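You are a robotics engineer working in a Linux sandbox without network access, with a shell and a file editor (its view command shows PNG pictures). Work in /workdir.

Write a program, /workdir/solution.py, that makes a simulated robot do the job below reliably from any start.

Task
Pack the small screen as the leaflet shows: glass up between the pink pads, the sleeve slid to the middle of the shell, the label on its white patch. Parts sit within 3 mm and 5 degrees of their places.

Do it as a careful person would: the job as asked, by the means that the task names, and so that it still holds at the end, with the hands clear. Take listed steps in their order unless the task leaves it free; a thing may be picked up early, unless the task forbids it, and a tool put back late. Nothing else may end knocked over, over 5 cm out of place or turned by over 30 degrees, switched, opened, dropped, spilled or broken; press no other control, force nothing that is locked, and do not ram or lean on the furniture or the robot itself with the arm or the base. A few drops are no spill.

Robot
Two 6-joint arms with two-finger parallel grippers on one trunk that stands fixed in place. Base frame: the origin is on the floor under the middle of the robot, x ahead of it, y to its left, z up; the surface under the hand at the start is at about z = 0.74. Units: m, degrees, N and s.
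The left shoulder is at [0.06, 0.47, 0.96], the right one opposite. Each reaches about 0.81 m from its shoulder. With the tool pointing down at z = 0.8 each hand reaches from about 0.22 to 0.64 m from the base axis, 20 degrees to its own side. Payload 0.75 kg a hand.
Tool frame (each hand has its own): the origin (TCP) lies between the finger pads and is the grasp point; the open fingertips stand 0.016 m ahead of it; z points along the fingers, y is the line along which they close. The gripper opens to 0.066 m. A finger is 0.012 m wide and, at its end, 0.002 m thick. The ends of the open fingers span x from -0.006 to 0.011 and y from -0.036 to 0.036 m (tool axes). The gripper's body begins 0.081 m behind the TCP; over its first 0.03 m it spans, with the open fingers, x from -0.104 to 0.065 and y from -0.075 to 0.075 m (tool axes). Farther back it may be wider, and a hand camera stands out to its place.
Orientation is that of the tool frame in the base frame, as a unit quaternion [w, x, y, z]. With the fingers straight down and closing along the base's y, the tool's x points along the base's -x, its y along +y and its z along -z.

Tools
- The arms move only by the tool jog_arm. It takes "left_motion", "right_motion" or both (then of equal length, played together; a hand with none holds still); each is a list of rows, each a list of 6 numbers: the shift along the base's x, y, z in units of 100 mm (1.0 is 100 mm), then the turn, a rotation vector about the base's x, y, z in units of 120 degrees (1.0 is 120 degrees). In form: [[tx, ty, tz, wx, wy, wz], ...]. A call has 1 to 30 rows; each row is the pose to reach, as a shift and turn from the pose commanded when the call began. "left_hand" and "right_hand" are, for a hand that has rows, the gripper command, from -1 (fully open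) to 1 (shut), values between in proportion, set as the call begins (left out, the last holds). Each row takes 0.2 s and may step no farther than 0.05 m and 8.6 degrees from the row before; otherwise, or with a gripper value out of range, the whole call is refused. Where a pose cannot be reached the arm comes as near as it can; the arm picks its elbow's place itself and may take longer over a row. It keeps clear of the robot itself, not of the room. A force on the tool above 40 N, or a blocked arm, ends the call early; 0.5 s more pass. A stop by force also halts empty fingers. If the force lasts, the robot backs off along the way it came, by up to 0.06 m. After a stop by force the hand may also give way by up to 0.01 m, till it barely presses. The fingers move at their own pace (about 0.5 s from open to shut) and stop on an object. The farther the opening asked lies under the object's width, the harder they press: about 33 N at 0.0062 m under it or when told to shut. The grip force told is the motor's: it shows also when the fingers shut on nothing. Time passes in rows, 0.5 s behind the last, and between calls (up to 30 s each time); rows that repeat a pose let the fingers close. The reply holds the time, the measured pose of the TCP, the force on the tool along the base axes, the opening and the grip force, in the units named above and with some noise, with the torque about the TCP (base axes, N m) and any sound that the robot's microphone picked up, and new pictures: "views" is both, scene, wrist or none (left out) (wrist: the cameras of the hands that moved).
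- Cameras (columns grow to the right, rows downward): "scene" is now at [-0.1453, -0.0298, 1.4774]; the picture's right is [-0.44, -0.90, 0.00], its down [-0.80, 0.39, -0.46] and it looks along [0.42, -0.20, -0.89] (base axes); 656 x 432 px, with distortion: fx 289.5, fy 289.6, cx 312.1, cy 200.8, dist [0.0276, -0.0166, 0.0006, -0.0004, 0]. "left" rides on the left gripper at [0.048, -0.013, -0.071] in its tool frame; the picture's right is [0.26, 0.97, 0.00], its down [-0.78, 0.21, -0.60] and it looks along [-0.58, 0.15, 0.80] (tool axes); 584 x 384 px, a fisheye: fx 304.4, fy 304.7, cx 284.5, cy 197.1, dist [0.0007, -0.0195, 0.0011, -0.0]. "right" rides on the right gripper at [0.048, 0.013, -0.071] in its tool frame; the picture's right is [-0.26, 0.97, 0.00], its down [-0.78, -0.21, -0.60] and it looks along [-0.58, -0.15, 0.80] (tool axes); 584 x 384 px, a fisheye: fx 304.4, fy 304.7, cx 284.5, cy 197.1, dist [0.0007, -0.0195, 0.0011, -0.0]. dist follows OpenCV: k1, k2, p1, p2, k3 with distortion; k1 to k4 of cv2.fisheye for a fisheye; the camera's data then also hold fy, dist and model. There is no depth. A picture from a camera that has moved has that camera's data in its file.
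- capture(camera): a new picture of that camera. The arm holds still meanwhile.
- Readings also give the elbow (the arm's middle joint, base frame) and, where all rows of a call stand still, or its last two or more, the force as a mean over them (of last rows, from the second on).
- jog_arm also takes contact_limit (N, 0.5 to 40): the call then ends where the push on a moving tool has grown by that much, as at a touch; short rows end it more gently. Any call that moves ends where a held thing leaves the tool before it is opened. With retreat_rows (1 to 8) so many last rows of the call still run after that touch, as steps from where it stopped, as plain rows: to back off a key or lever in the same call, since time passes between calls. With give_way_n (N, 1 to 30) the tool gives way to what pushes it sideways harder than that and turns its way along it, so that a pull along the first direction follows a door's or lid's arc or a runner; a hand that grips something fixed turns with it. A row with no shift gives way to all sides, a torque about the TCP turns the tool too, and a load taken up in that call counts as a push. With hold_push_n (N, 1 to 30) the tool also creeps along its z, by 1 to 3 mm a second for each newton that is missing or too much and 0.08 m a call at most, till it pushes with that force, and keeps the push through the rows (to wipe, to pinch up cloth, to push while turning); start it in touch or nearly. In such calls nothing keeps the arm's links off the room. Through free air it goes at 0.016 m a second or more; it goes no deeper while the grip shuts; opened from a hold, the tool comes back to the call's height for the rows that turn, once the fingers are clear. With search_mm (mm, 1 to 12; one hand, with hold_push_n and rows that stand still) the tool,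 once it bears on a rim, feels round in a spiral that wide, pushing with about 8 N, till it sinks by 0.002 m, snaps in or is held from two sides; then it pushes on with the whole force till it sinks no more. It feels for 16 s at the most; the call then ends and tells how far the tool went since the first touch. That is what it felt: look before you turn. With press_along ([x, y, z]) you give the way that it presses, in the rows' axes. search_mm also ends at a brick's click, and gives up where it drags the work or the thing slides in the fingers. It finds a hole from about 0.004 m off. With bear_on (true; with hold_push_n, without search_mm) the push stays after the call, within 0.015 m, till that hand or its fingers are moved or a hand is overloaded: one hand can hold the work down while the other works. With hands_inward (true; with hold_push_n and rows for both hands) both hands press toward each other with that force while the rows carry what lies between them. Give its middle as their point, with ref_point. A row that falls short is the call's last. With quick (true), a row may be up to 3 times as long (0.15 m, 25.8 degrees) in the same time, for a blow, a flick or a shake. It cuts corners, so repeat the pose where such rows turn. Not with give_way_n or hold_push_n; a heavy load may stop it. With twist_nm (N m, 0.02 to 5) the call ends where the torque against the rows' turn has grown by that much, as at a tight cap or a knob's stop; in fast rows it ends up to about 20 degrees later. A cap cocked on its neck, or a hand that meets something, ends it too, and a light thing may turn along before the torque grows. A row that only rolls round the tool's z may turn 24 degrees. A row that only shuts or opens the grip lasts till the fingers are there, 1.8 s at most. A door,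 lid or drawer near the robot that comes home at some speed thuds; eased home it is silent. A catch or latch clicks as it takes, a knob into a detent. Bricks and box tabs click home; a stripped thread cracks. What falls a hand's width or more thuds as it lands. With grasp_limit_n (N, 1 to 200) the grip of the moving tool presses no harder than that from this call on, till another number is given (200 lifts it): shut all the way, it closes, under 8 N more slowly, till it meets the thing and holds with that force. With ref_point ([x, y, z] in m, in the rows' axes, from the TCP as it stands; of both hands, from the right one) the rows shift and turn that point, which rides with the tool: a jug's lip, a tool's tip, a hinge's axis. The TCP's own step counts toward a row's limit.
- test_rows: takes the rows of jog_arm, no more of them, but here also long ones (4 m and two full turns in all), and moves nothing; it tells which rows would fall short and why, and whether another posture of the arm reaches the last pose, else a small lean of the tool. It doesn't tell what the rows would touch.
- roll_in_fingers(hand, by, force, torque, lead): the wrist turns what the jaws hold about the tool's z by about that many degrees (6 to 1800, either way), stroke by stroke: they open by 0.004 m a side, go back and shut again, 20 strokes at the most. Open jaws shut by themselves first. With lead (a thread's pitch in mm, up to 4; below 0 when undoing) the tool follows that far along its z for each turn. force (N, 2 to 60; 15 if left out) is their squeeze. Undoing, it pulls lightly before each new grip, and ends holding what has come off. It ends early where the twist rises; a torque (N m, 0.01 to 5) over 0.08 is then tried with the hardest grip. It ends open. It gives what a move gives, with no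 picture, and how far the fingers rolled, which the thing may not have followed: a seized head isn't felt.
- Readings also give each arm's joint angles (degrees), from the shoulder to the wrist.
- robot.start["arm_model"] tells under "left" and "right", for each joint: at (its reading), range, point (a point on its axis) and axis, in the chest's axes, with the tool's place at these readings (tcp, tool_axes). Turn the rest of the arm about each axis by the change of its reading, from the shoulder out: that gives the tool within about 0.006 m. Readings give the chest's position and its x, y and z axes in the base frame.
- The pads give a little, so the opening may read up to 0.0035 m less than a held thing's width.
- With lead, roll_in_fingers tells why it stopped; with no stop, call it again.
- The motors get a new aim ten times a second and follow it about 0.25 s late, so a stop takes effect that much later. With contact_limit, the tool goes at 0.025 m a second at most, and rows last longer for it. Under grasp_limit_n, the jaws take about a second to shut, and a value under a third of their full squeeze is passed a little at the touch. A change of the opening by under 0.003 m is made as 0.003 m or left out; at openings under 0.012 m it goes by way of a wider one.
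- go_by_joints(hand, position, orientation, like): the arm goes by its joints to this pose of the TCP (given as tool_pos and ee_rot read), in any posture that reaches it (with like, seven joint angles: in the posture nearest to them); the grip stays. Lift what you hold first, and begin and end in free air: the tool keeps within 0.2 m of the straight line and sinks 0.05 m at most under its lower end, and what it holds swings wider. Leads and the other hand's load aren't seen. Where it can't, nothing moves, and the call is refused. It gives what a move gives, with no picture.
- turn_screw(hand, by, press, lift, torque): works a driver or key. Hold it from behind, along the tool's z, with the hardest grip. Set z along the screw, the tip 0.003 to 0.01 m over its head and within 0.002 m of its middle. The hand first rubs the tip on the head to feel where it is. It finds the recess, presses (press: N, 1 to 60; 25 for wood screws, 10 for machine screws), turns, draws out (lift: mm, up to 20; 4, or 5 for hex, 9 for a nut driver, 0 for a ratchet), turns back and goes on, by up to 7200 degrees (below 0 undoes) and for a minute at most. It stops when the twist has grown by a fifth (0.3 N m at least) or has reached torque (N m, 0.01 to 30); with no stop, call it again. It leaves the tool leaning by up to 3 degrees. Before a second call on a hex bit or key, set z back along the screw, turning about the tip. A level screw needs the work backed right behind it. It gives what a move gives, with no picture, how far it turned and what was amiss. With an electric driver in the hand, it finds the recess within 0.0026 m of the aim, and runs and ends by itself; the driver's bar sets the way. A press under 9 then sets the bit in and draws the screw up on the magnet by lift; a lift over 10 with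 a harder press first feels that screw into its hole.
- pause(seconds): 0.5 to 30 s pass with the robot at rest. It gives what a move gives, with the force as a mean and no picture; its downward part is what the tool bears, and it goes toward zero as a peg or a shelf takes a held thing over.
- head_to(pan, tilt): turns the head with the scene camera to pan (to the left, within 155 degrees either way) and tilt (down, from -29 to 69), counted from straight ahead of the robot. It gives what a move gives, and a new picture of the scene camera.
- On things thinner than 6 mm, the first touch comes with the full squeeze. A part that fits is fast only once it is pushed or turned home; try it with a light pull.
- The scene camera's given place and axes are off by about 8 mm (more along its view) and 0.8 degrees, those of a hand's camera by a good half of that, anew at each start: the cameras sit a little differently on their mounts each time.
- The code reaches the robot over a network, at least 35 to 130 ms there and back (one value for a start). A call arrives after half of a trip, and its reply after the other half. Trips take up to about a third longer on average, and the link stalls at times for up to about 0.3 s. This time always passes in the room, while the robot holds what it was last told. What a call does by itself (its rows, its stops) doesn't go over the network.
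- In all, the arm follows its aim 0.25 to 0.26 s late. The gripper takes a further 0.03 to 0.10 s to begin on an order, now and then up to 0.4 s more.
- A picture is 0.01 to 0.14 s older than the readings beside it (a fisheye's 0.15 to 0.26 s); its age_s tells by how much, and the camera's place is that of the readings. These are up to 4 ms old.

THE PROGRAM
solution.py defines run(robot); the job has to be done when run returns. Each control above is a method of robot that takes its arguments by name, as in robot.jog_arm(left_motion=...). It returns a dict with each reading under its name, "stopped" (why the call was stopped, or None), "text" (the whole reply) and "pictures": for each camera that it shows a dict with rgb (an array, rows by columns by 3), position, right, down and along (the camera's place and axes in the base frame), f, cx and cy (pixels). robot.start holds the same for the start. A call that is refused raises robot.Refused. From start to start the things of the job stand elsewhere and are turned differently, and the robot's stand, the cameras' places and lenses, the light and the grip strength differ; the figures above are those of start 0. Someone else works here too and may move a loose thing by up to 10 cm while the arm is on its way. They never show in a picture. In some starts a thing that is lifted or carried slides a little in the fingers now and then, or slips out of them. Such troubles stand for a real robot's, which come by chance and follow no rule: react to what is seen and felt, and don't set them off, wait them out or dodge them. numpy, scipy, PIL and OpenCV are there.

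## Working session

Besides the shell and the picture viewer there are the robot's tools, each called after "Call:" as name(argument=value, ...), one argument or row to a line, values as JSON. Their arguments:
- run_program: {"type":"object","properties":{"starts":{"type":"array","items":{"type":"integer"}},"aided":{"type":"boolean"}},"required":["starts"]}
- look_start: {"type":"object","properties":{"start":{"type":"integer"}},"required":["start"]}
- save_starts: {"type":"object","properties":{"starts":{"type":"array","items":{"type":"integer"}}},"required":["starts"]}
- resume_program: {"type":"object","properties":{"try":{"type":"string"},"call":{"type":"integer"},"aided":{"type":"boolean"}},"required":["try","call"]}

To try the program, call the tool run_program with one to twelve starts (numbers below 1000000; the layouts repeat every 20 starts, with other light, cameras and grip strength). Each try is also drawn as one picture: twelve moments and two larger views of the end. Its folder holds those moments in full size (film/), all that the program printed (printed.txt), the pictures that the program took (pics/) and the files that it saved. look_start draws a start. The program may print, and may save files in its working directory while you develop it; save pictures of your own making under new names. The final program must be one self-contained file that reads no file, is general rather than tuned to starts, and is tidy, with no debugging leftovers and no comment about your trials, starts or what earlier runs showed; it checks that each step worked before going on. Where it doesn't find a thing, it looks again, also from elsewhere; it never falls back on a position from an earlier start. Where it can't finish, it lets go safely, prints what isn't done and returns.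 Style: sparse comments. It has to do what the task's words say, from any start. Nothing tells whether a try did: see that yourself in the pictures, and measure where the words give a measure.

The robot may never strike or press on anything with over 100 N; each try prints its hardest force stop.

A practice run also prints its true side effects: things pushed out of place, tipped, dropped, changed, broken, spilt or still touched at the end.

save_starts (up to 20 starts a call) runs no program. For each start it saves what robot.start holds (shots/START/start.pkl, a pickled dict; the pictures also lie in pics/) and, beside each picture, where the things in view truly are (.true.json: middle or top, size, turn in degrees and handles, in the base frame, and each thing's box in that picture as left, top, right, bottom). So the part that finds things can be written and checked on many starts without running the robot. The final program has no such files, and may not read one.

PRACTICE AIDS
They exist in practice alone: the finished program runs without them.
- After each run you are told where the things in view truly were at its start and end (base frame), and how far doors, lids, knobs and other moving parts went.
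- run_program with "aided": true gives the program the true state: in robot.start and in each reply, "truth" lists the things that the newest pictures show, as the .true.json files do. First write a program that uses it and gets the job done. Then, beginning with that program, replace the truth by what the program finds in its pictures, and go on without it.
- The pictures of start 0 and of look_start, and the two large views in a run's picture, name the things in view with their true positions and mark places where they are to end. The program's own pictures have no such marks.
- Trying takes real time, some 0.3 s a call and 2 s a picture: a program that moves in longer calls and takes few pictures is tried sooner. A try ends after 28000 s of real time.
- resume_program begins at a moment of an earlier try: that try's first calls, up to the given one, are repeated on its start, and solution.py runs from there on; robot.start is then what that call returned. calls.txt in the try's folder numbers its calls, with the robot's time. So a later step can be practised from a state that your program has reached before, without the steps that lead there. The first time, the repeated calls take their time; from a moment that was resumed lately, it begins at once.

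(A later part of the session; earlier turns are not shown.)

```bash
cd /workdir; cat src/p4_world.py
```

```text
# ---------------------------------------------------------------- what is known of the room

TABLE_AREA = (0.17, 0.72, -0.62, 0.6)
VIEWS = ((0.11, 0), (0.18, 50), (0.18, -50))
AROUND = ((0, 0), (4, 0), (-4, 0), (0, 4), (0, -4))
KINDS = {"rest": REST, "pad": PAD, "screen": SCREEN, "shell": SHELL, "sleeve": SLEEVE, "block": BLOCK, "label": LABEL}


class Thing:
    def __init__(self, name, kind, slot):
        self.name, self.look, self.slot = name, kind, slot
        self.kind = self.body = KINDS[kind]
        self.thin = kind in ("pad", "screen")
        self.pose = self.home = None

    def spread(self, place, yaw):
        return spread_of(place, place, *((8, 6) if self.thin else (0.1, 0.05)), yaw)


class World:
    """A Kalman filter over both arms' errors and the things' poses, and moves that keep clear of them."""

    def __init__(self, robot):
        self.robot = robot
        self.left, self.right = self.arms = [Arm(robot, side) for side in ("left", "right")]
        size = len(ERRORS)
        for i, arm in enumerate(self.arms):
            arm.slot = np.arange(size) + i * size
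        names = ("rest", "block", "first pad", "second pad", "screen", "shell", "sleeve", "label")
        self.things = {name: Thing(name, name.split()[-1], np.arange(6) + 2 * size + 6 * i)
                       for i, name in enumerate(names)}
        self.cov = np.diag(np.r_[ERRORS, ERRORS, np.ones(6 * len(names))] ** 2)
        self.fixed, self.last_view = [(TRUNK, np.eye(4))], None

    def put(self, thing, pose, spread):
        thing.pose = pose
        self.cov[thing.slot] = self.cov[:, thing.slot] = 0
        self.cov[np.ix_(thing.slot, thing.slot)] = spread

    def let_go(self, arm, by=2):
        """What a hand held stays where the hand believed it to be."""
        thing, arm.held = arm.held, None
        pose = arm.pose @ arm.grip
        _, H = slopes(lambda x: to_twist(inv(pose) @ arm.pose_at(arm.q, arm.errors + x) @ arm.grip), len(ERRORS))
        if not thing.thin:
            pose, H[2:5] = flat(*pose[:2, 3], yaw_of(pose)), 0
        cross = H @ self.cov[arm.slot]
        self.cov[thing.slot], self.cov[:, thing.slot] = cross, cross.T
        self.cov[np.ix_(thing.slot, thing.slot)] = cross[:, arm.slot] @ H.T + thing.spread(by, by)
        thing.pose, thing.body = pose, thing.kind if thing.kind in SQUEEZED else thing.body

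    def loosen(self, thing, by):
        """Allows for a thing having slid by so many millimetres and degrees."""
        self.cov[np.ix_(thing.slot, thing.slot)] += spread_of(by, by, 0, 0, by)

    def lying(self, *but):
        return [t for t in self.things.values()
                if t.pose is not None and t not in but and all(t is not arm.held for arm in self.arms)]

    def other(self, arm):
        return self.left if arm is self.right else self.right

    def scenery(self, *but):
        return self.fixed + [(t.body, t.pose) for t in self.lying(*but)]

    def bodies(self, arm, *but):
        """Everything with a known shape, apart from an arm and what it holds."""
        found = self.scenery(*but)
        for other in self.arms:
            if other is not arm:
                found.append((hand_body(round(other.width / MM)), other.pose))
                if other.held and other.held not in but:
                    found.append((other.held.body, other.pose @ other.grip))
        return found

    # ------------------------------------------------------------ seeing

    def picture(self, arm):
        distance, angle = gap_between(arm.last_look, arm.pose)
        kept, slot = np.exp(-distance / 0.15 - angle / 60), arm.slot[POSTURAL]
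        arm.errors[POSTURAL] *= kept
        self.cov[slot] *= kept
        self.cov[:, slot] *= kept
        self.cov[slot, slot] += (1 - kept ** 2) * ERRORS[POSTURAL] ** 2
        arm.last_look = arm.pose
        self.last_view = arm.picture()
        self.other(arm).read(arm.reply)
        return self.last_view

    def aim(self, view, arm, thing, *but):
        """Prepares a view for looking at one thing: its camera's pose and what stands in the way."""
        view.pose = arm.pose @ arm.camera
        bodies = self.bodies(arm, thing, *but) + [(finger_shade(round(arm.width / MM)), arm.pose @ inv(TIP))]
        if arm.held and arm.held is not thing:
            bodies.append((arm.held.body, arm.pose @ arm.grip))
        view.blockers = [(body, inv(view.pose) @ T) for body, T in bodies]

    def relative(self, arm, thing, x):
        camera = arm.pose_at(arm.q, arm.errors + x[:-6]) @ arm.camera
        return inv(camera) @ thing.pose @ from_twist(x[-6:])

    def expect(self, arm, thing):
        """A thing's pose in the camera, and how uncertain that is."""
        slots = np.r_[arm.slot, thing.slot]
        guess = self.relative(arm, thing, np.zeros(len(slots)))
        _, H = slopes(lambda x: to_twist(inv(guess) @ self.relative(arm, thing, x)), len(slots))
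        return guess, H @ self.cov[np.ix_(slots, slots)] @ H.T

    def absorb(self, arm, thing, fit, limit=np.inf):
        """Takes a fit into the filter, unless it disagrees with it beyond the limit."""
        slots, measured = np.r_[arm.slot, thing.slot], fit.T @ from_twist(fit.rest)
        ray = inv(measured)[:3, 3]
        # Glare on the glass can shift one of the screen's edges.
        depth, tilt = (0.015, 2) if thing.kind is SCREEN else (0.003, 0.15)
        noise = 4 * inv(fit.information + inv(spread_of(300, 300, 300, 100, 100))) + spread_of(0.1, 0.1, 0.1, tilt, 0.1)
        noise[:3, :3] += depth ** 2 * np.outer(ray, ray)
        x = np.zeros(len(self.cov))
        for _ in range(3):
            miss, H = slopes(lambda d: to_twist(inv(measured) @ self.relative(arm, thing, x[slots] + d)), len(slots))
            S = H @ self.cov[np.ix_(slots, slots)] @ H.T + noise
            gain, news = self.cov[:, slots] @ H.T @ inv(S), H @ x[slots] - miss
            x = gain @ news
        self.surprise = news @ inv(S) @ news
        if self.surprise > limit:
            return False
        self.cov -= gain @ S @ gain.T
        self.cov = (self.cov + self.cov.T) / 2
        for each in self.arms:
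            each.errors = each.errors + x[each.slot]
        for each in self.things.values():
            if each.pose is not None:
                each.pose = each.pose @ from_twist(x[each.slot])
        return True

    def track(self, view, arm, thing, wanted):
        """Measures a thing where it is expected."""
        guess, spread = self.expect(arm, thing)
        if np.sqrt(spread[0, 0] + spread[1, 1]) > 10 * MM:
            return False
        spread = 4 * spread + spread_of(1, 1, 0.5, 0.5, 1)
        if spread[0, 0] + spread[1, 1] > (3 * MM) ** 2:
            guess = slide_search(view, thing.body, guess, 10 * MM, 6)
        fit = Fit(view, thing.body, guess, spread)
        return fit.good and (wanted or fit.quality > 0.85 and fit.count > 30) and self.absorb(arm, thing, fit, 40)

    def track_load(self, view, arm):
        """Measures how a thing sits between the fingers, where it may have slid and swung."""
        self.aim(view, arm, arm.held)
        body, guess = arm.held.body, inv(view.pose) @ arm.pose @ arm.grip
        spread = np.diag(np.r_[np.array([3, 0.6, 3]) * MM, np.array([1, 4, 1]) * DEG] ** 2)
        if not arm.held.thin:
            spread = spread_of(1.5, 0.6, 0.3, 0.4, 1)
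        fits = []
        for drop, swing in itertools.product((0, 4), (0, 8, -8, 16, -16)) if arm.held.thin else [(0, 0)]:
            start = guess @ shift(z=-drop * MM) @ turn("y", swing)
            fits.append(Fit(view, body, slide_search(view, body, start, 10 * MM, 0) if swing else start, spread,
                            (12, 8, 5, 3, 2, 2)))
            if fits[-1].good and fits[-1].quality > 0.92:
                break
        fit = max(fits, key=lambda f: f.good * f.quality)
        if fit.good:
            arm.grip = inv(arm.pose) @ view.pose @ fit.T
        return fit.good

    def places(self, view, thing, area, least):
        """Where in an area the picture looks like the thing, and no twin of it is known to be."""
        yaws = range(-90, 91, 6) if thing.look == "block" else range(0, 180, 6)
        twins = [t.pose[:2, 3] for t in self.lying(thing) if t.look == thing.look]
        return [flat(x, y, yaw, TABLE_Z + thing.thin * 0.01)
                for score, x, y, yaw in candidates(view, thing.look, area, 3, yaws)
                if score > least and all(norm(twin - (x, y)) > 0.045 for twin in twins)]

    def resting(self, thing, T):
        """How a thin part comes to lie at a pose's place: as low as the things under it allow."""
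        eye, place = shift(*T[:2, 3], 3), T[:3, 3]
        for _ in range(2):
            points = carry(T, np.mgrid[-48:48:49j, -24:24:25j, 0:1].reshape(3, -1).T * MM)
            rays = unit(points - eye[:3, 3])
            depth = np.min([body.cast(inv(eye) @ there, rays)[0] for body, there in self.scenery(thing)], 0)
            heights = np.maximum(eye[2, 3] + depth * rays[:, 2], TABLE_Z)
            along, across = (points - place).T[:2].T.dot(flat(0, 0, yaw_of(T))[:2, :2]).T
            z, pitch, roll = linprog([1, 0, 0], -np.c_[np.ones(len(rays)), along, across], -heights, bounds=(-1, 1)).x
            T = flat(*place[:2], yaw_of(T), z) @ turn("y", -np.arctan(pitch) / DEG) @ turn("x", np.arctan(roll) / DEG)
        return T

    def search(self, view, arm, thing):
        """Looks for a thing anywhere in the picture."""
        x, y = carry(view.pose, [0, 0, 0.15])[:2]
        for pose in self.places(view, thing, (x - 0.22, x + 0.22, y - 0.22, y + 0.22), 0.45):
            if thing.pose is not None and thing.look != "block" and pose[:2, 0] @ thing.pose[:2, 0] < 0:
                pose = pose @ HALF_TURN
            starts, spread = [pose], spread_of(8, 8, 8, 5, 6)
            if thing.thin:
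                starts = [self.resting(thing, pose @ shift(dx * MM, dy * MM)) for dx, dy in AROUND]
                spread = spread_of(8, 8, 2, 2, 6)
            fits = [(Fit(view, thing.body, slide_search(view, thing.body, inv(view.pose) @ T, 10 * MM, 6), spread,
                         (9, 7, 5, 3, 2, 2)), T) for T in starts]
            for f, T in fits: note('      hyp', sv(T), 'q %.2f n %d' % (f.quality, f.count), sv(view.pose @ f.T))
            fit, pose = max(fits, key=lambda f: f[0].good * f[0].quality - gap_between(f[1], view.pose @ f[0].T)[1] / 200)
            if fit.good and fit.count > 30:
                if thing.thin:
                    self.put(thing, pose, spread_of(50, 50, 1.5, 2, 20))
                elif thing.pose is not None and self.absorb(arm, thing, fit, 25):
                    return True
                else:
                    self.put(thing, pose, thing.spread(50, 20))
                return self.absorb(arm, thing, fit)
        return False

    def look(self, arm, *wanted):
        """Takes a picture and measures what it shows. Tells whether the wanted things were among it."""
        view, missing = self.picture(arm), []
        if arm.held in wanted and not self.track_load(view, arm):
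            missing.append(arm.held)
        for thing in self.lying(*wanted) + [t for t in wanted if t is not arm.held]:
            self.aim(view, arm, thing)
            if thing.pose is not None:
                middle = carry(inv(view.pose), thing.pose[:3, 3])
                near = norm(middle) < 0.3 and view.within(view.pixels(middle), -60)
                if (near or thing in wanted) and self.track(view, arm, thing, thing in wanted):
                    continue
            if thing in wanted and not self.search(view, arm, thing):
                self.loosen(thing, 3)
                if thing.pose is None or not self.track(view, arm, thing, True):
                    missing.append(thing)
        return not missing

    def refine(self, arm, thing):
        """Measures a hand's load against the little that shows of a thing under it."""
        view = self.picture(arm)
        self.track_load(view, arm)
        self.aim(view, arm, thing)
        guess, spread = self.expect(arm, thing)
        fit = Fit(view, thing.body, guess, 4 * spread + spread_of(1, 1, 0.3, 0.2, 0.3), (5, 3, 2, 2))
        return fit.quality > 0.7 and self.absorb(arm, thing, fit, 25)

    def calibrate(self, arm):
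        """Finds the camera's seat from the fingers in its pictures."""
        for yaw in (0, 40, -40):
            arm.go(self.parking(arm) @ turn("z", yaw), 0.04)
            shots = []
            for width in (0.045, 0.02, OPEN):
                arm.open_to(width)
                shots.insert(0, (arm.picture(), arm.width))
            mount, quality = fit_mount(shots, arm.given_mount)
            if quality > 0.7:
                arm.mount = mount
                return
        raise Trouble(f"the {arm.side} camera does not show its fingers")

    # ------------------------------------------------------------ moving

    @staticmethod
    def parking(arm):
        return shift(0.27, 0, 0.01) @ arm.base @ DOWN

    def room(self, arm, T, width=None, but=(), bodies=None):
        """The clearance that a hand, with its load, has to spare at a pose."""
        hand = hand_body(round((arm.width if width is None else width) / MM))
        local = np.vstack([hand.points, hand.corners])
        need = np.minimum(0.1 * norm(local * [1, 0, 1], axis=1) - 0.5 * MM, 0.01)
        if arm.held and arm.held not in but:
            load = carry(arm.grip, arm.held.body.points[::3])
            local, need = np.vstack([local, load]), np.r_[need, np.full(len(load), 4 * MM)]
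        points = carry(T, local)
        spare = min((points[:, 2] - TABLE_Z - need).min() + 1.5 * MM, 0.66 - np.abs(points[:, 1]).max())
        for body, there in self.bodies(arm, *but) if bodies is None else bodies:
            body = BULKS.get(body, body)
            if body.distance(there, T[:3, 3]) < 0.28:
                spare = min(spare, (body.distance(there, points) - need).min(),
                            hand.distance(T, carry(there, body.corners)).min())
        # The robot keeps clear of its trunk by its own reckoning.
        q = arm.angles_for(T)
        reckoned = T if q is None else chain(arm.base, q)[-1] @ TIP
        return min(spare, TRUNK.distance(inv(reckoned), local).min() - arm.trunk_gap)

    def travel(self, arm, goal, pace=0.04):
        """Goes up as far as needed, across, and down."""
        start = arm.pose
        for height in TABLE_Z + np.array([0.0, 0.02, 0.032, 0.05, 0.075, 0.11, 0.16, 0.22]):
            ends = [shift(z=max(height - T[2, 3], 0)) @ T for T in (start, goal)]
            path = arm.line(*ends, 0.025)
            if path and all(self.room(arm, T) > 3 * MM and arm.ease(T) > -4 for T in [ends[0], *map(arm.pose_at, path)]):
                for T in ends + [goal]:
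                    if not is_near(arm.pose, T, 3 * MM, 0.75):
                        arm.go(T, pace)
                return
        raise Trouble(f"the {arm.side} arm has no free way")

    def park(self, arm):
        self.travel(arm, self.parking(arm))

    def viewpoint(self, arm, point, height, yaw):
        """A pose in reach, near the given yaw, from which a point is seen between the fingers."""
        outward = np.arctan2(*(point - arm.base[:3, 3])[1::-1]) / DEG
        for lean, swing in itertools.product((0, 15, 30, 45), (0, 30, -30, 60, -60, 90, -90)):
            T = (shift(*point) @ turn("z", outward) @ turn("y", -lean) @ turn("z", yaw + swing - outward)
                 @ shift(-0.35 * height, 0, height) @ DOWN)
            if arm.ease(T) > 4 and self.room(arm, T) > 0.015:
                return T
        return None

    def view_from(self, arm, point, height, yaw, *wanted):
        self.park(self.other(arm))
        T = self.viewpoint(arm, point, height, yaw)
        if T is None:
            return False
        self.travel(arm, T)
        return self.look(arm, *wanted)

    def nearest_arm(self, T):
        return min(self.arms, key=lambda arm: norm((T - arm.base)[:2, 3]))

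    def survey(self, *wanted):
        """Rough places of things, from the head's camera."""
        for arm in self.arms:
            if not arm.held:
                self.park(arm)
        view = View(self.robot.head_to(pan=0, tilt=52)["pictures"]["scene"])
        view.blockers = [(body, inv(view.pose) @ T) for body, T in self.bodies(None, *self.things.values())]
        if len(self.fixed) == 1:
            score, x, y, yaw = candidates(view, "leaflet", (0.4, 0.76, -0.4, 0.4), 1, range(-72, 73, 4), 5 * MM)[0]
            if score > 0.6:
                self.fixed.append((LEAFLET, flat(x, y, yaw)))
                view.blockers.append((LEAFLET, inv(view.pose) @ flat(x, y, yaw)))
        for thing in wanted:
            thing.pose = None
        for thing in wanted:
            for pose in self.places(view, thing, TABLE_AREA, 0.64)[:1]:
                self.put(thing, pose, thing.spread(20, 6))

    def find(self, thing, by=None):
        """Measures a thing from above: where it was, around there, then wherever it may be."""
        last = thing.pose
        for attempt in range(2):
            if thing.pose is not None:
                nearest, point = self.nearest_arm(thing.pose), thing.pose[:3, 3].copy()
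                for arm, (height, yaw) in itertools.product(dict.fromkeys((by or nearest, nearest)), VIEWS):
                    if self.view_from(arm, point, height, yaw, thing):
                        return
            self.survey(thing)
        for x, y in itertools.product((0.26, 0.45), np.arange(-0.5, 0.55, 0.2)):
            if self.view_from(self.nearest_arm(shift(x, y)), np.array([x, y, TABLE_Z]), 0.2, 0, thing):
                return
        self.put(thing, last, thing.spread(20, 10))
        raise Trouble(f"the {thing.name} is nowhere to be seen")
```

```bash
cd /workdir; sed -n 1,335p src/p6_job.py
```

```text
# ---------------------------------------------------------------- the job

POCKET_HALF, DIP = 49.8 * MM, 5
LANE = SHELL_HALF + SLEEVE_HALF + 0.012
SNUG, PUSH_WIDTH, PINCH_WIDTH, DAB_WIDTH = 0.057, 0.026, 0.044, 0.013
LEANS = ((20, 0), (20, 180), (30, 180), (10, 0), (30, 0), (10, 180), (0, 0), (40, 0), (40, 180))
TAB, PEELED = shift(-38 * MM, 0, BLOCK_H + 0.6 * MM), shift(0.025, 0, 0.05)
# Pressing the label down so many mm from the patch's middle draws its free end back a little.
CLAMP_AT, DRAWN_BACK = 15, 3.3 * MM
RIM = ([np.linspace((x, -20, 14), (x, 20, 14), 12) * MM for x in (-51, 51)]
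       + [np.linspace((20 * end, y, 14), (48 * end, y, 14), 12) * MM for end in (-1, 1) for y in (-26.2, 26.2)])


def leaning_back(behind, height, lean, flip):
    """The fingertips so many mm behind a thing's middle, the hand leaning away from it."""
    return side_grasp(-behind, height, -lean, 180) if flip else side_grasp(behind, height, lean)


def pinch(swing, flip):
    """The fingertips on the label's tab. They come at it from aside by swing."""
    aside = np.sin(swing * DEG)
    return shift(-5.5 * MM * abs(aside), -4 * MM * aside) @ turn("y", 90) @ turn("x", swing) @ turn("z", flip)


def scoop(slope, bend, width=PINCH_WIDTH, below=0.0):
    """The open fingers at the block, the lower one under the end of the tab, which is bent up so many degrees."""
    depth = min(13 * MM, (PINCH_WIDTH * np.cos(slope * DEG) - 2.5 * MM) / np.sin(slope * DEG))
    end = TAB @ shift(2 * MM) @ turn("y", bend) @ shift(-16 * MM)
    return end @ turn("y", slope - bend) @ shift(depth, 0, width / 2 - below)


def laying(slope, rise):
    """The label's pinched end over the patch, when the free end is in place and the label rises from there."""
    chord = LABEL_FREE * (1 - ((slope - rise) * DEG) ** 2 / 8)
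    return shift(LABEL_HALF + DRAWN_BACK) @ turn("y", rise) @ shift(-chord) @ turn("y", slope - rise)


def steep(slope):
    """A rise at which the label's free end touches without sticking."""
    return slope / 3 + 17


def dab(along, lean, flip):
    """The fingertips' lower corners on the patch, so many mm toward the label's free end."""
    return HALF_TURN @ leaning_back(along - 5 * (lean > 0), 0, lean, flip)


class Job(Handler):
    def __init__(self, robot):
        super().__init__(robot)
        self.rest, self.block, first, second, screen, self.shell, self.sleeve, self.label = self.things.values()
        self.parts, self.level = [first, screen, second], FLOOR
        self.spot = self.lettering = self.bed = None

    def get_ready(self):
        for arm in self.arms:
            self.calibrate(arm)
        self.survey(self.rest, self.block, *self.parts, self.shell, self.sleeve)
        for arm in self.arms:
            self.find(self.shell, arm)
        for thing in (self.sleeve, self.block, self.rest):
            self.find(thing)
        first, _, second = self.parts
        if first.pose is not None and second.pose is not None and first.pose[1, 3] > second.pose[1, 3]:
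            first.name, second.name = second.name, first.name
            self.parts.reverse()

    # ------------------------------------------------------------ where to work

    def is_free(self, T, half, *but):
        """Whether a strip of table as wide as the open fingers is free."""
        points = carry(T, np.mgrid[-half:half:9j, -0.04:0.04:5j, 0.003:0.003:1j].reshape(3, -1).T)
        return points[:, 0].min() > TABLE_AREA[0] and all(body.distance(there, points).min() > 0.012
                                                          for body, there in self.scenery(*but))

    @staticmethod
    def facing(T, way=(0.3, -1, 0)):
        """The pose, or its half turn, that points that way: from the left arm toward the right, unless told."""
        return T if T[:3, 0] @ way > 0 else T @ HALF_TURN

    def bearing(self, x, y):
        return np.arctan2(y - self.left.base[1, 3], x - self.left.base[0, 3]) / DEG

    def spots(self, near_x, near_y):
        """Places on the table about in line with the left arm, those near a point first."""
        spots = itertools.product(np.arange(0.24, 0.47, 0.02), np.arange(-0.27, 0.16, 0.02), range(-30, 41, 10))
        spots = sorted(spots, key=lambda s: np.hypot(s[0] - near_x, s[1] - near_y) + 0.004 * abs(s[2]))
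        return [flat(x, y, self.bearing(x, y) + swing) for x, y, swing in spots]

    def can_load_at(self, spot, lean):
        return (abs(yaw_of(spot) - self.bearing(*spot[:2, 3])) < 25
                and self.suits(self.left, spot @ side_grasp(3, FLOOR + 2 * MM, lean), OPEN, (self.shell,), 5))

    def can_finish_at(self, spot, pinches, margin=5, side=1):
        """Whether the sleeve can be slid on and labelled. It lies to the shell's right for side 1, to its left for -1."""
        pusher, lane = (self.left, spot @ shift(LANE)) if side > 0 else (self.right, spot @ HALF_TURN @ shift(LANE))
        return (self.is_free(lane, SHELL_HALF, self.shell, self.sleeve) and self.plan_slide(lane, pusher, LANE, margin)
                and self.plan_move(self.sleeve, lane, (self.shell,), margin=margin - 2)
                and self.plan_peeling(self.patch(lane), pinches, margin))

    def bring_shell(self, suitable):
        """Leaves the shell where it is or moves it to the handiest suitable spot. Tells whether there is one."""
        shell, here = self.shell, self.facing(self.shell.pose)
        if self.is_free(here, SHELL_HALF + 0.01, shell) and suitable(here):
            self.spot = here
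            return True
        for spot in self.spots(0.28, 0.01):
            if self.is_free(spot, SHELL_HALF + 0.01, shell) and suitable(spot) and self.plan_move(shell, spot):
                self.spot = spot
                self.move(shell, spot)
                return True
        return False

    def arrange_for_loading(self):
        """The shell has to be in line with the left arm, at best where the rest of the job can be done, too."""
        if self.spot is not None and is_near(self.spot, self.facing(self.shell.pose), 0.012, 6):
            return
        pinches = self.pinches(4)
        for finish, lean in itertools.product((True, False), (DIP, DIP + 10, DIP + 20)):
            if self.bring_shell(lambda T: self.can_load_at(T, lean) and (not finish or self.can_finish_at(T, pinches))):
                return
        raise Trouble("there is no room to load the shell")

    def arrange_for_finishing(self):
        """Tells on which side of the shell the sleeve is to lie."""
        pinches = self.pinches(3) or self.pinches(0)
        for side in (1, -1):
            if self.can_finish_at(self.facing(self.shell.pose), pinches, 2, side):
                return side
        for margin, side in itertools.product((5, 2), (1, -1)):
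            if self.bring_shell(lambda T: self.can_finish_at(T, pinches, margin, side)):
                return side
        raise Trouble("there is no room to slide the sleeve and label it")

    # ------------------------------------------------------------ pads and screen

    def cover(self, arm, part):
        """How much of the pocket has the part's colour in a hand's last picture."""
        self.aim(self.last_view, arm, self.shell, part)
        inside = np.mgrid[-44:45:4, -20:21:4, 4:5].reshape(3, -1).T * MM + [0, 0, self.level]
        return self.last_view.share("pink" if part.kind is PAD else "dark", carry(self.expect(arm, self.shell)[0], inside))[0]

    def is_seated(self, arm, part):
        """Whether the pocket shows the part's colour, and the whole rim lies bare around it."""
        shell, unseen = self.shell, list(RIM)
        for height, swing in ((0.05, 0), (0.07, 60), (0.07, -60), (0.1, 0)):
            if not self.view_from(arm, shell.pose[:3, 3], height, yaw_of(arm.pose @ DOWN) + swing, shell):
                continue
            cover, T = self.cover(arm, part), self.expect(arm, shell)[0]
            rims = [self.last_view.share("grey", carry(T, strip)) for strip in unseen]
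            note('seat', part.name, 'share %.2f' % cover, ' '.join('%.2f/%d' % r for r in rims))
            if cover < 0.5 or any(count > 5 and bare < 0.3 for bare, count in rims):
                return False
            unseen = [strip for strip, (bare, count) in zip(unseen, rims) if count <= 5 or bare < 0.75]
            if not unseen:
                return True
        return False

    def dipped(self, arm):
        """The pocket's frame, tilted to bring down the end that is nearer to an arm."""
        return self.facing(self.shell.pose, (self.shell.pose - arm.base)[:3, 3]) @ shift(z=self.level) @ turn("y", -DIP)

    def insert(self, arm, part, there):
        """The end that leads on the shoulder's arc goes in first and draws the shell into line."""
        shell, outward = self.shell, self.dipped(arm)[:3, 0]
        facing = inv(shell.pose) @ self.facing(shell.pose, outward)
        end = inv(there) @ self.facing(there, outward) @ shift(-49 * MM)

        def over(height, inside):
            low_end = shell.pose @ facing @ shift(inside - POCKET_HALF, 0, SHELL_H + height)
            return low_end @ turn("y", -DIP) @ inv(end) @ inv(arm.grip)

        self.travel(arm, over(0.01, 0) @ shift(y=0.032 * np.sign(arm.mount[1, 3])), 0.025)
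        self.confirm(arm, shell, part)
        arm.go(over(0.007, 0), 0.008)
        for attempt in range(3):
            self.refine(arm, shell)
            point = (arm.grip @ end)[:3, 3]
            way = arm.levers(point)[:, 1]
            gate = shift(*way * 2 * MM / way[2]) @ over(0, 1.8 * MM)
            if attempt == 0:
                arm.go(gate, 0.005)
            note('gate', sv(inv(shell.pose @ facing) @ arm.pose @ arm.grip @ end))
            arm.settle(gate, (0.8, 0.25, 1) if attempt else (2, 1, 1.5), point, np.c_[shell.pose[:3, :2], unit(way)])
        note('gate', sv(inv(shell.pose @ facing) @ arm.pose @ arm.grip @ end))
        arm.sink_to(TABLE_Z + self.level + max(MM, arm.pose[2, 3] - carry(arm.pose, point)[2] - 0.5 * MM))
        note('down', sv(inv(shell.pose @ facing) @ arm.pose @ arm.grip))
        self.loosen(shell, 3)
        shell.look = "loaded"
        self.release(arm, 0.06)
        arm.open_to(OPEN)

    def put_aside(self, part, landmark, opening):
        """Lays a part that is hard to get at on the bare table. If it leans, the hand leans less, for the table's sake."""
        roll = np.arcsin(part.pose[2, 1]) / DEG
        low_edge = shift(y=-np.sign(roll) * GRIPS[part.kind].width / 2)
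        spots = [T for T in self.spots(*part.pose[:2, 3]) if self.is_free(T, 0.05, part)]
        spots.sort(key=lambda T: not (self.can_load_at(T, 0) or self.can_load_at(T, 20)))
        spots = [T @ half @ shift(z=4 * MM) for T in spots[:100] for half in (np.eye(4), HALF_TURN)]
        for grasp, less, arm in itertools.product(side_grasps(part, (3, 20, -14, 35, -35)),
                                                  (0.5, 0.6, 0.7, 0.8, 0.35, 0), self.arms):
            askew = low_edge @ turn("x", -less * roll) @ inv(low_edge) @ grasp
            if self.can_grip(arm, part, shift(z=MM) @ askew, opening, 1):
                spot = next((T for T in spots if self.suits(arm, T @ grasp, OPEN, (part,), 1)), None)
                if spot is not None:
                    note('aside', arm.side, less, sv(grasp), sv(inv(self.shell.pose) @ part.pose), landmark.name)
                    self.clasp(arm, part, askew, landmark, opening)
                    arm.held, arm.grip, part.home = part, inv(grasp), spot
                    arm.go(shift(z=0.02) @ arm.pose, 0.008)
                    self.loosen(self.shell, 3)
                    self.travel(arm, spot @ grasp, 0.025)
                    self.release(arm, OPEN)
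                    return True
        return False

    def fell_into_place(self, part):
        """Sees what has become of a part that was lost near the shell. One that is perched on the rim is put aside."""
        shell, self.shell.look = self.shell, "loaded"
        self.loosen(shell, 3)
        self.put(part, part.pose, part.spread(20, 10))
        seen = self.view_from(self.left, part.pose[:3, 3], 0.11, 0, part)
        self.find(shell, self.left)
        if self.is_seated(self.left, part):
            return True
        beside = seen and (np.abs(inv(shell.pose) @ part.pose)[:2, 3] > (8 * MM, 5 * MM)).any()
        if self.cover(self.left, part) > 0.8 and not beside:
            # In the pocket its edges cannot be told from the walls', so the hand goes by the shell.
            self.put(part, shell.pose @ shift(z=self.level + 3.5 * MM), part.spread(20, 10))
            self.put_aside(part, shell, OPEN)
        return False

    def fetch(self, part):
        """Takes up a part, after putting it aside or the shell away if it lies badly."""
        for _ in range(3):
            self.find(part)
            plans = (self.plan_move(part, self.dipped(arm), (self.shell,), [arm]) for arm in self.arms)
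            plan = next(filter(None, plans), None)
            if (plan is None or tilt_of(part.pose) > 4) and self.put_aside(part, part, SNUG):
                self.put(part, part.pose, part.spread(20, 10))
            elif plan is None:
                self.spot = None
                self.arrange_for_loading()
            else:
                arm, grasp, there = plan
                note("plan", arm.side, sv(grasp), sv(inv(self.shell.pose) @ part.pose))
                self.take(arm, part, grasp)
                return arm, there
        raise Trouble(f"no hand can bring the {part.name} to the shell")

    def load(self, part):
        """Lays a pad or the screen into the shell."""
        near = part.pose is not None and norm((part.pose - self.shell.pose)[:2, 3]) < 0.12
        if not (near and self.fell_into_place(part)):
            if not near:
                self.find(self.shell, self.left if self.spot is not None else None)
                self.arrange_for_loading()
            arm, there = self.fetch(part)
            self.insert(arm, part, there)
            if not self.is_seated(arm, part):
                raise Trouble(f"the {part.name} does not lie in the shell")
        self.level += SCREEN_H if part.kind is SCREEN else PAD_H
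        part.pose, self.shell.body = None, shell_body(self.level)

    # ------------------------------------------------------------ sleeve

    def plan_slide(self, lane, pusher, distance, margin=0):
        """How one hand holds the sleeve down while the other pushes the shell along the lane's x into it."""
        holder, both = self.other(pusher), (self.shell, self.sleeve)
        holds = [HALF_TURN @ leaning_back(34, SLEEVE_H, *lean) for lean in LEANS]
        holds = [hold for hold in holds if self.suits(holder, lane @ hold, PUSH_WIDTH, both, margin)]
        for push in (leaning_back(SHELL_HALF / MM + 7.6 - lean / 10, 3.5 * MM, lean, flip) for lean, flip in LEANS):
            if all(self.suits(pusher, lane @ shift(-d) @ push, PUSH_WIDTH, both, margin) for d in (0, distance + 0.01)):
                for hold in holds:
                    if self.room(pusher, lane @ push, PUSH_WIDTH, bodies=[(hand_body(26), lane @ hold)]) > 2 * MM:
                        return hold, push
        return None

    def hover(self, arm, thing, way, pose, width=PUSH_WIDTH):
        """Measures a thing that points a given way from above a pose on it; then the fingers close in."""
        arm.open_to(OPEN)
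        self.travel(arm, shift(z=0.05) @ self.facing(thing.pose, way) @ pose)
        self.confirm(arm, thing)
        arm.open_to(width)
        return self.facing(thing.pose, way) @ pose

    def push_home(self, pusher, way, hold, push, lead):
        shell, sleeve, holder = self.shell, self.sleeve, self.other(pusher)
        lane = self.facing(sleeve.pose, way)
        note('lane', sv(inv(lane) @ self.facing(shell.pose, way)), sv(hold), sv(push))
        self.park(pusher)
        goal = self.hover(holder, sleeve, way, hold)
        self.poise(holder, goal, 3, 8 * MM)
        holder.press(goal[2, 3], 3 * MM)
        note('press', sv(inv(goal) @ holder.pose), holder.reply[holder.side + '_ft_force'])
        self.loosen(sleeve, 1.5)
        T, entered = self.overlap()
        if entered:
            start = self.hover(pusher, sleeve, way, shift(-abs(T[0, 3]) - 0.006) @ push)
        else:
            start = self.hover(pusher, shell, way, shift(-0.006) @ push)
        self.descend(pusher, start, 1.5)
        holder.read(pusher.reply)
        lane, held_at = self.facing(sleeve.pose, way), holder.pose
        note('lane', sv(inv(lane) @ self.facing(shell.pose, way)))

        def home():
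            holder.read(pusher.reply)
            return lane @ shift((holder.pose - held_at)[:3, 3] @ lane[:3, 0])

        def to_go():
            return -(inv(home()) @ pusher.pose @ inv(push))[0, 3]

        for d in (100, 85, 65, 45, 25, 12, 5):
            if to_go() > (d + 3) * MM:
                pusher.go(home() @ shift(-d * MM) @ push, 0.004)
                note('push', d, sv(inv(lane) @ pusher.pose @ inv(push)), 'holder', sv(inv(lane) @ home()), pusher.reply[pusher.side + '_ft_force'], pusher.reply[holder.side + '_ft_force'])
        # Near the end, the pushing hand's own camera tells how far its fingers are from the sleeve.
        sleeve.pose, shell.pose = home() @ inv(lane) @ sleeve.pose, home() @ shift(-min(to_go(), abs(T[0, 3])), 0, 0.6 * MM)
        self.loosen(sleeve, 2)
        self.look(pusher, sleeve)
        lane, held_at = self.facing(sleeve.pose, way) @ shift(lead), holder.pose
        for _ in range(12):
            if to_go() > 0.5 * MM:
                pusher.shove(lane[:3, 0] * min(0.8 * to_go(), 3 * MM))
                note('shove', sv(inv(lane) @ pusher.pose @ inv(push)), 'holder', sv(inv(lane) @ home()))
        self.put(shell, self.facing(sleeve.pose) @ shift(z=0.6 * MM), shell.spread(2, 2))
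        pusher.go(shift(*-0.012 * lane[:3, 0]) @ shift(z=0.002) @ pusher.pose, 0.005)
        self.loosen(sleeve, 2)
        for arm in (pusher, holder):
            arm.go(shift(z=0.03) @ arm.pose, 0.008)
            arm.open_to(OPEN)

    def overlap(self):
```

```bash
cd /workdir; sed -n '336,$p' src/p6_job.py
```

```text
        """The shell's pose in the sleeve's frame, and whether it has entered."""
        lane = self.facing(self.sleeve.pose)
        T = inv(lane) @ self.facing(self.shell.pose, lane[:3, 0])
        return T, abs(T[0, 3]) < SHELL_HALF + SLEEVE_HALF - 3 * MM and abs(T[1, 3]) < 5 * MM

    def gauge(self):
        """Measures sleeve and shell anew."""
        shell, sleeve, (before, entered) = self.shell, self.sleeve, self.overlap()
        self.find(sleeve)
        if not entered:
            self.find(shell, self.left)
            return self.overlap()
        self.put(shell, self.facing(sleeve.pose) @ shift(before[0, 3], 0, 0.6 * MM), spread_of(4, 1, 0.5, 0.1, 1))
        for yaw, arm in itertools.product((0, 60, -60), (self.right, self.left)):
            if self.view_from(arm, sleeve.pose[:3, 3], 0.09, yaw, sleeve, shell):
                return self.overlap()
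        raise Trouble("the shell does not show in the sleeve")

    def line_up(self, side):
        """Sets the sleeve down with its mouth before the shell's end."""
        lead = 0
        for attempt in range(4):
            T = self.overlap()[0]
            gap, aside = carry(inv(T), [-side * SLEEVE_HALF, 0, 0])[:2] * (side, 1) - (SHELL_HALF, 0)
            note('line', sv(T), gap * 1000, aside * 1000)
            if abs(aside) < 1.8 * MM and abs(yaw_of(T)) < 3 and 0 < gap < 0.02:
                return
            lead -= np.clip(0.7 * aside, -2 * MM, 2 * MM) * (attempt > 0)
            self.move(self.sleeve, self.facing(self.shell.pose) @ shift(side * LANE, lead))
            self.find(self.shell, self.left)
        raise Trouble("the sleeve does not come into line")

    def slide(self, limits=(1.5, 1.5, 2, 2.4)):
        """Pushes the shell into the sleeve until both ends stand out alike."""
        T, entered = self.gauge()
        if not entered:
            self.line_up(self.arrange_for_finishing())
        last, lead = None, 0
        for limit in limits:
            offset = self.overlap()[0][0, 3]
            note('offset', sv(self.overlap()[0]))
            pusher, way = self.left if offset < 0 else self.right, -np.sign(offset) * self.facing(self.sleeve.pose)[:3, 0]
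            plan = self.plan_slide(self.facing(self.sleeve.pose, way), pusher, abs(offset))
            if abs(offset) < (limit if plan else 2.7) * MM:
                return
            if plan is None:
                raise Trouble("the hands have no room to slide the sleeve")
            last, lead = pusher, (lead + MM) * (pusher is last)
            self.push_home(pusher, way, *plan, lead)
            if not self.gauge()[1]:
                break
        raise Trouble("the sleeve is not at the shell's middle")

    # ------------------------------------------------------------ label

    def patch(self, sleeve=None):
        """The patch's frame. Its x points to the left hand, as the label's free end will."""
        return self.facing(self.sleeve.pose if sleeve is None else sleeve) @ HALF_TURN @ shift(z=SLEEVE_H)

    def pinches(self, margin):
        """The slopes, swings and flips with which the right hand can peel the label, the gentlest first."""
        arm, block, others = self.right, self.block.pose, self.scenery(self.block, self.shell, self.sleeve)

        def works(slope, swing, flip):
            hold, under = pinch(swing, flip), block @ scoop(slope, 0, below=4 * MM)
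            stages = [(under @ hold, PINCH_WIDTH), (under @ hold @ shift(z=-0.04), PINCH_WIDTH)]
            stages += [(block @ TAB @ T @ turn("y", slope) @ hold, DAB_WIDTH) for T in (np.eye(4), PEELED)]
            return all(arm.ease(T) > margin and self.room(arm, T, width, bodies=others) > 0 for T, width in stages)

        ways = itertools.product(range(30, 76, 5), (0, 20, -20, 35, -35, 50, -50), (90, -90))
        return sorted((way for way in ways if works(*way)), key=lambda way: abs(way[0] - 37) + 0.5 * abs(way[1]))

    def plan_peeling(self, patch, pinches, margin):
        """The first of the pinches with which the label can also be laid."""
        can_lay = functools.lru_cache(None)(lambda *hold: self.plan_laying(patch, pinch(*hold), margin))
        return next((way for way in pinches if can_lay(*way[1:])), None)

    def plan_laying(self, patch, hold, margin=1):
        """The label's slope, and the lean of the left hand that holds it down."""
        but, pack = (self.shell, self.sleeve, self.label), [(SLEEVE, patch @ shift(z=-SLEEVE_H - 2 * MM))]
        for slope in range(40, 66, 5):
            touch, laid = (patch @ laying(slope, rise) @ hold for rise in (slope, steep(slope)))
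            if self.room(self.right, laid, DAB_WIDTH, but, pack) > 0 and all(
                    self.suits(self.right, T, DAB_WIDTH, but, margin) for T in (touch, laid, shift(*-0.03 * patch[:3, 0]) @ laid)):
                for lean in itertools.product((35, 30, 40, 25, 20), (0, 180)):
                    T = patch @ dab(CLAMP_AT, *lean)
                    if (self.suits(self.left, T, DAB_WIDTH, but, margin)
                            and self.room(self.left, T, DAB_WIDTH, bodies=[(hand_body(13), laid)]) > (margin - 6) * MM / 2):
                        return slope, lean
        return None

    def peel(self):
        """The tab would jam on a steep closing finger, so the lower finger first lifts it."""
        arm, block = self.right, self.block
        self.find(block, arm)
        way = self.plan_peeling(self.patch(), self.pinches(3), 3) or self.plan_peeling(self.patch(), self.pinches(0), 0)
        if way is None:
            raise Trouble("the label is out of reach")
        slope, hold = way[0], pinch(*way[1:])
        under, on_tab = scoop(slope, 0, below=4 * MM) @ hold, turn("y", slope) @ hold
        note('pinch', way)
        arm.open_to(PINCH_WIDTH)
        self.travel(arm, block.pose @ under @ shift(z=-0.04))
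        for back in (0.015, 0):
            self.confirm(arm, block)
            arm.go(block.pose @ under @ shift(z=-back), 0.006)
        arm.settle(block.pose @ under, (1.2, 1.2, 1.2), angles=(2, 2, 2)); arm.picture()
        arm.trace([block.pose @ scoop(slope, bend) @ hold for bend in np.linspace(-5, slope - 30, 7)])
        for width, goal in ((0.028, scoop(slope, slope - 30, 0.028) @ hold), (0.014, TAB @ on_tab)):
            arm.open_to(width)
            arm.go(block.pose @ goal, 0.004)
        arm.settle(block.pose @ goal, (1.2, 1.2, 1.2), angles=(2, 2, 2)); arm.picture()
        arm.open_to(0, 20)
        arm.held, arm.grip = self.label, inv(hold)
        arm.go(block.pose @ TAB @ PEELED @ on_tab, 0.004); arm.picture()

    def see_label(self, slope):
        """Shows the label to the left camera, against the table, and measures how it stands in the fingers."""
        left, right, patch = self.left, self.right, self.patch()
        for x, y in ((0, 0.065), (0, -0.065), (0.12, 0), (0.06, 0.08), (0.06, -0.08)):
            there = patch @ shift(x, y, 0.012) @ laying(slope, slope)
            if right.ease(there @ inv(right.grip)) < 0 or self.room(right, there @ inv(right.grip), bodies=self.scenery()) < 5 * MM:
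                continue
            self.park(left)
            self.travel(right, there @ inv(right.grip), 0.025)
            T = self.viewpoint(left, carry(there, [LABEL_FREE / 2, 0, 0]), 0.06, yaw_of(patch) + 180)
            if T is None:
                continue
            self.travel(left, T)
            self.look(left)
            view = self.last_view
            self.aim(view, left, self.label)
            guess = slide_search(view, LABEL, inv(view.pose) @ right.pose @ right.grip, 8 * MM, 6)
            for loose in (1, 10):
                fit = Fit(view, LABEL, guess, spread_of(4, 4, 0.05 * loose, 0.3 * loose, 5), (9, 7, 5, 3, 2, 2))
                note('label q %.2f n %d' % (fit.quality, fit.count), sv(inv(right.grip) @ inv(right.pose) @ view.pose @ fit.T))
                if fit.good:
                    right.grip, self.lettering = inv(right.pose) @ view.pose @ fit.T, view.flatten(fit.T, (6, 35), (-12, 12))
                    return True
        return False

    def tab_shows(self):
        self.find(self.block, self.right)
        tab = np.mgrid[-12:-2:6j, -10:10:9j, 0:0:1j].reshape(3, -1).T * MM
        return self.last_view.share("bright", carry(self.expect(self.right, self.block)[0] @ TAB, tab))[0] > 0.4

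    def laying_plan(self):
        plan = self.plan_laying(self.patch(), inv(self.right.grip), -2)
        if plan is None:
            raise Trouble("the label cannot be brought to its patch")
        return plan

    def sight(self, arm):
        """The patch in a hand's frame, from the hand's last picture alone."""
        self.aim(self.last_view, arm, self.sleeve)
        guess = self.expect(arm, self.sleeve)[0]
        fit = Fit(self.last_view, self.sleeve.body, guess, spread_of(2, 2, 2, 0.3, 0.5))
        note('sight', arm.side, 'q %.2f n %d' % (fit.quality, fit.count), sv(inv(guess) @ fit.T))
        return inv(arm.pose) @ self.patch(arm.pose @ arm.camera @ (fit.T if fit.quality > 0.8 else guess))

    def read_label(self, arm, guess):
        """The label's pose in a hand's frame, by its lettering in the last picture and in the guess's plane."""
        if self.lettering is None:
            return None
        tries = [guess @ shift(0.02) @ turn("z", yaw) for yaw in range(-12, 13)]
        scores = np.array([cv2.matchTemplate(self.last_view.flatten(inv(arm.camera) @ T, (-24, 25), (-22, 22)),
                                             self.lettering, cv2.TM_CCOEFF_NORMED) for T in tries])
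        best, x, y = np.unravel_index(scores.argmax(), scores.shape)
        note('read %.2f' % scores.max(), sv(inv(guess) @ tries[best] @ shift((x / 2 - 30) * MM, (y / 2 - 10) * MM)))
        return tries[best] @ shift((x / 2 - 30) * MM, (y / 2 - 10) * MM) if scores.max() > 0.55 else None

    def bring_label(self):
        """Peels the label and measures it over its patch."""
        left, right, sleeve = self.left, self.right, self.sleeve
        self.find(sleeve, left)
        if not right.held:
            self.peel()
        slope, lean = self.laying_plan()
        note('lay', slope, lean)

        def over(patch, height):
            return shift(z=height * MM) @ patch @ laying(slope, slope) @ inv(right.grip)

        self.park(left)
        self.travel(right, over(self.patch(), 14), 0.025)
        self.look(right)
        if not self.see_label(slope) and self.tab_shows():
            right.held = None
            raise Trouble("the label is still on its block")
        self.travel(left, shift(z=0.045) @ self.patch() @ dab(40, *lean))
        self.travel(right, over(self.patch(), 10), 0.025)
        # The right camera sees the label edge on and the left one face on, each together with the patch.
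        self.look(right)
        from_right = self.sight(right)
        self.confirm(left, sleeve)
        across = self.sight(left) @ inv(from_right)
        seen = self.read_label(left, across @ right.grip)
        if seen is None:
            raise Trouble("the label does not show over its patch")
        right.grip, self.bed = inv(across) @ seen, right.pose @ from_right

    def lay_label(self):
        """The right hand sets the free end down steeply, so that it still slides, and lets go once the left holds it."""
        left, right, (slope, lean) = self.left, self.right, self.laying_plan()
        goal, clamp = self.bed @ laying(slope, steep(slope)) @ inv(right.grip), self.patch() @ dab(CLAMP_AT, *lean)
        left.open_to(DAB_WIDTH)
        if right.held:
            right.go(shift(z=0.001) @ goal, 0.005)
        self.poise(left, clamp, 1, 8 * MM)
        if right.held:
            right.read(left.reply)
            right.settle(goal, (0.7, 0.7, 1.5), carry(right.grip, [0.02, 0, 0]), self.bed[:3, :3], (1, 1, 1))
            note('poised', sv(inv(self.bed @ laying(slope, steep(slope))) @ right.pose @ right.grip))
            left.press(clamp[2, 3], 4 * MM)
            note('dab', (inv(self.patch()) @ (left.pose - clamp))[:3, 3] * 1000, left.reply['left_ft_force'])
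            right.read(left.reply); note('tacked', sv(inv(self.bed @ laying(slope, steep(slope))) @ right.pose @ right.grip))
            right.open_to(DAB_WIDTH)
            right.held = None
        left.press(clamp[2, 3], 3 * MM)
        note('dab', (inv(self.patch()) @ (left.pose - clamp))[:3, 3] * 1000, left.reply['left_ft_force'])
        right.go(shift(*carry(self.bed, [-0.035, 0, 0.008]) - self.bed[:3, 3]) @ right.pose, 0.003)
        left.go(shift(z=0.045) @ self.patch() @ dab(40, *lean), 0.01)
        left.open_to(OPEN)
        self.loosen(self.sleeve, 3)
        self.confirm(left, self.sleeve)
        if not self.label_shows(left, 8 * MM, 10):
            raise Trouble("the label has not stayed on its patch")

    def smooth(self):
        """Presses the label on, from its free end to its tab."""
        self.find(self.sleeve, self.left)
        stations, both = (21, 11, 1, -10, -21), (self.shell, self.sleeve)
        for arm, lean in itertools.product(self.arms, ((0, 0), (0, 180), *LEANS)):
            if all(self.suits(arm, self.patch() @ dab(x, *lean), DAB_WIDTH, both, 1) for x in stations):
                break
        else:
            raise Trouble("no hand can press the label on")
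        self.park(self.other(arm))
        self.hover(arm, self.sleeve, self.patch()[:3, 0], shift(z=SLEEVE_H) @ dab(stations[0], *lean), DAB_WIDTH)
        for along in stations:
            goal = self.patch() @ dab(along, *lean)
            self.poise(arm, goal, 3, 8 * MM)
            arm.press(goal[2, 3], 3 * MM)
            note('smooth', (inv(self.patch()) @ (arm.pose - goal))[:3, 3] * 1000, arm.reply[arm.side + '_ft_force'])
            arm.go(shift(z=0.006) @ arm.pose, 0.008)
        self.loosen(self.sleeve, 3)

    def label_shows(self, arm, distance, angle):
        """Whether the last picture shows the label so near to its place."""
        patch, middle = self.sight(arm), shift(LABEL_FREE - LABEL_HALF)
        seen = self.read_label(arm, patch @ inv(middle))
        if seen is not None: print('label', sv(inv(patch) @ seen @ middle))
        return seen is not None and is_near(patch, seen @ middle, distance, angle)

    def inspect(self):
        for arm, yaw in ((self.left, 180), (self.right, 0)):
            if (self.view_from(arm, self.patch()[:3, 3], 0.04, yaw_of(self.patch()) + yaw, self.sleeve)
                    and self.label_shows(arm, 3 * MM, 5)):
                return
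        raise Trouble("the label does not lie on the middle of its patch")

    # ------------------------------------------------------------ from beginning to end

    def attempt(self, step, tries=10):
        """Does a step, and begins it anew when it goes wrong."""
        for tries_left in reversed(range(tries)):
            try:
                self.clear_hands()
                return step()
            except Exception as trouble:
                note('TROUBLE', trouble); print('TROUBLE', str(trouble)[:90]); isinstance(trouble, Trouble) or note(traceback.format_exc())
                if not tries_left:
                    raise

    def withdraw(self):
        """Lets go of everything and takes the hands out of the way."""
        with contextlib.suppress(Trouble, self.robot.Refused):
            self.clear_hands()
        for arm in self.arms:
            with contextlib.suppress(Trouble, self.robot.Refused):
                arm.open_to(OPEN)
                arm.held = None
                arm.go(shift(z=0.02) @ arm.pose, 0.008)
                self.park(arm)


def run(robot):
    job = Job(robot)
    steps = {"finding the things": job.get_ready,
             "laying the first pad in": lambda: job.load(job.parts[0]),
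             "laying the screen in": lambda: job.load(job.parts[1]),
             "laying the second pad in": lambda: job.load(job.parts[2]),
             "sliding the sleeve on": job.slide,
             "bringing the label to its patch": job.bring_label,
             "laying the label down": job.lay_label,
             "pressing the label on": job.smooth,
             "checking the sleeve": lambda: job.slide((2.2, 2.2, 2.5)),
             "checking the label": job.inspect}
    for name, step in list(steps.items()):
        try:
            job.attempt(step, 3 if step in (job.lay_label, job.inspect) else 10)
        except Exception as trouble:
            note(traceback.format_exc())
            print(f"Stopped: {trouble}. Not done: {', '.join(steps)}.")
            break
        del steps[name]
    job.withdraw()
```

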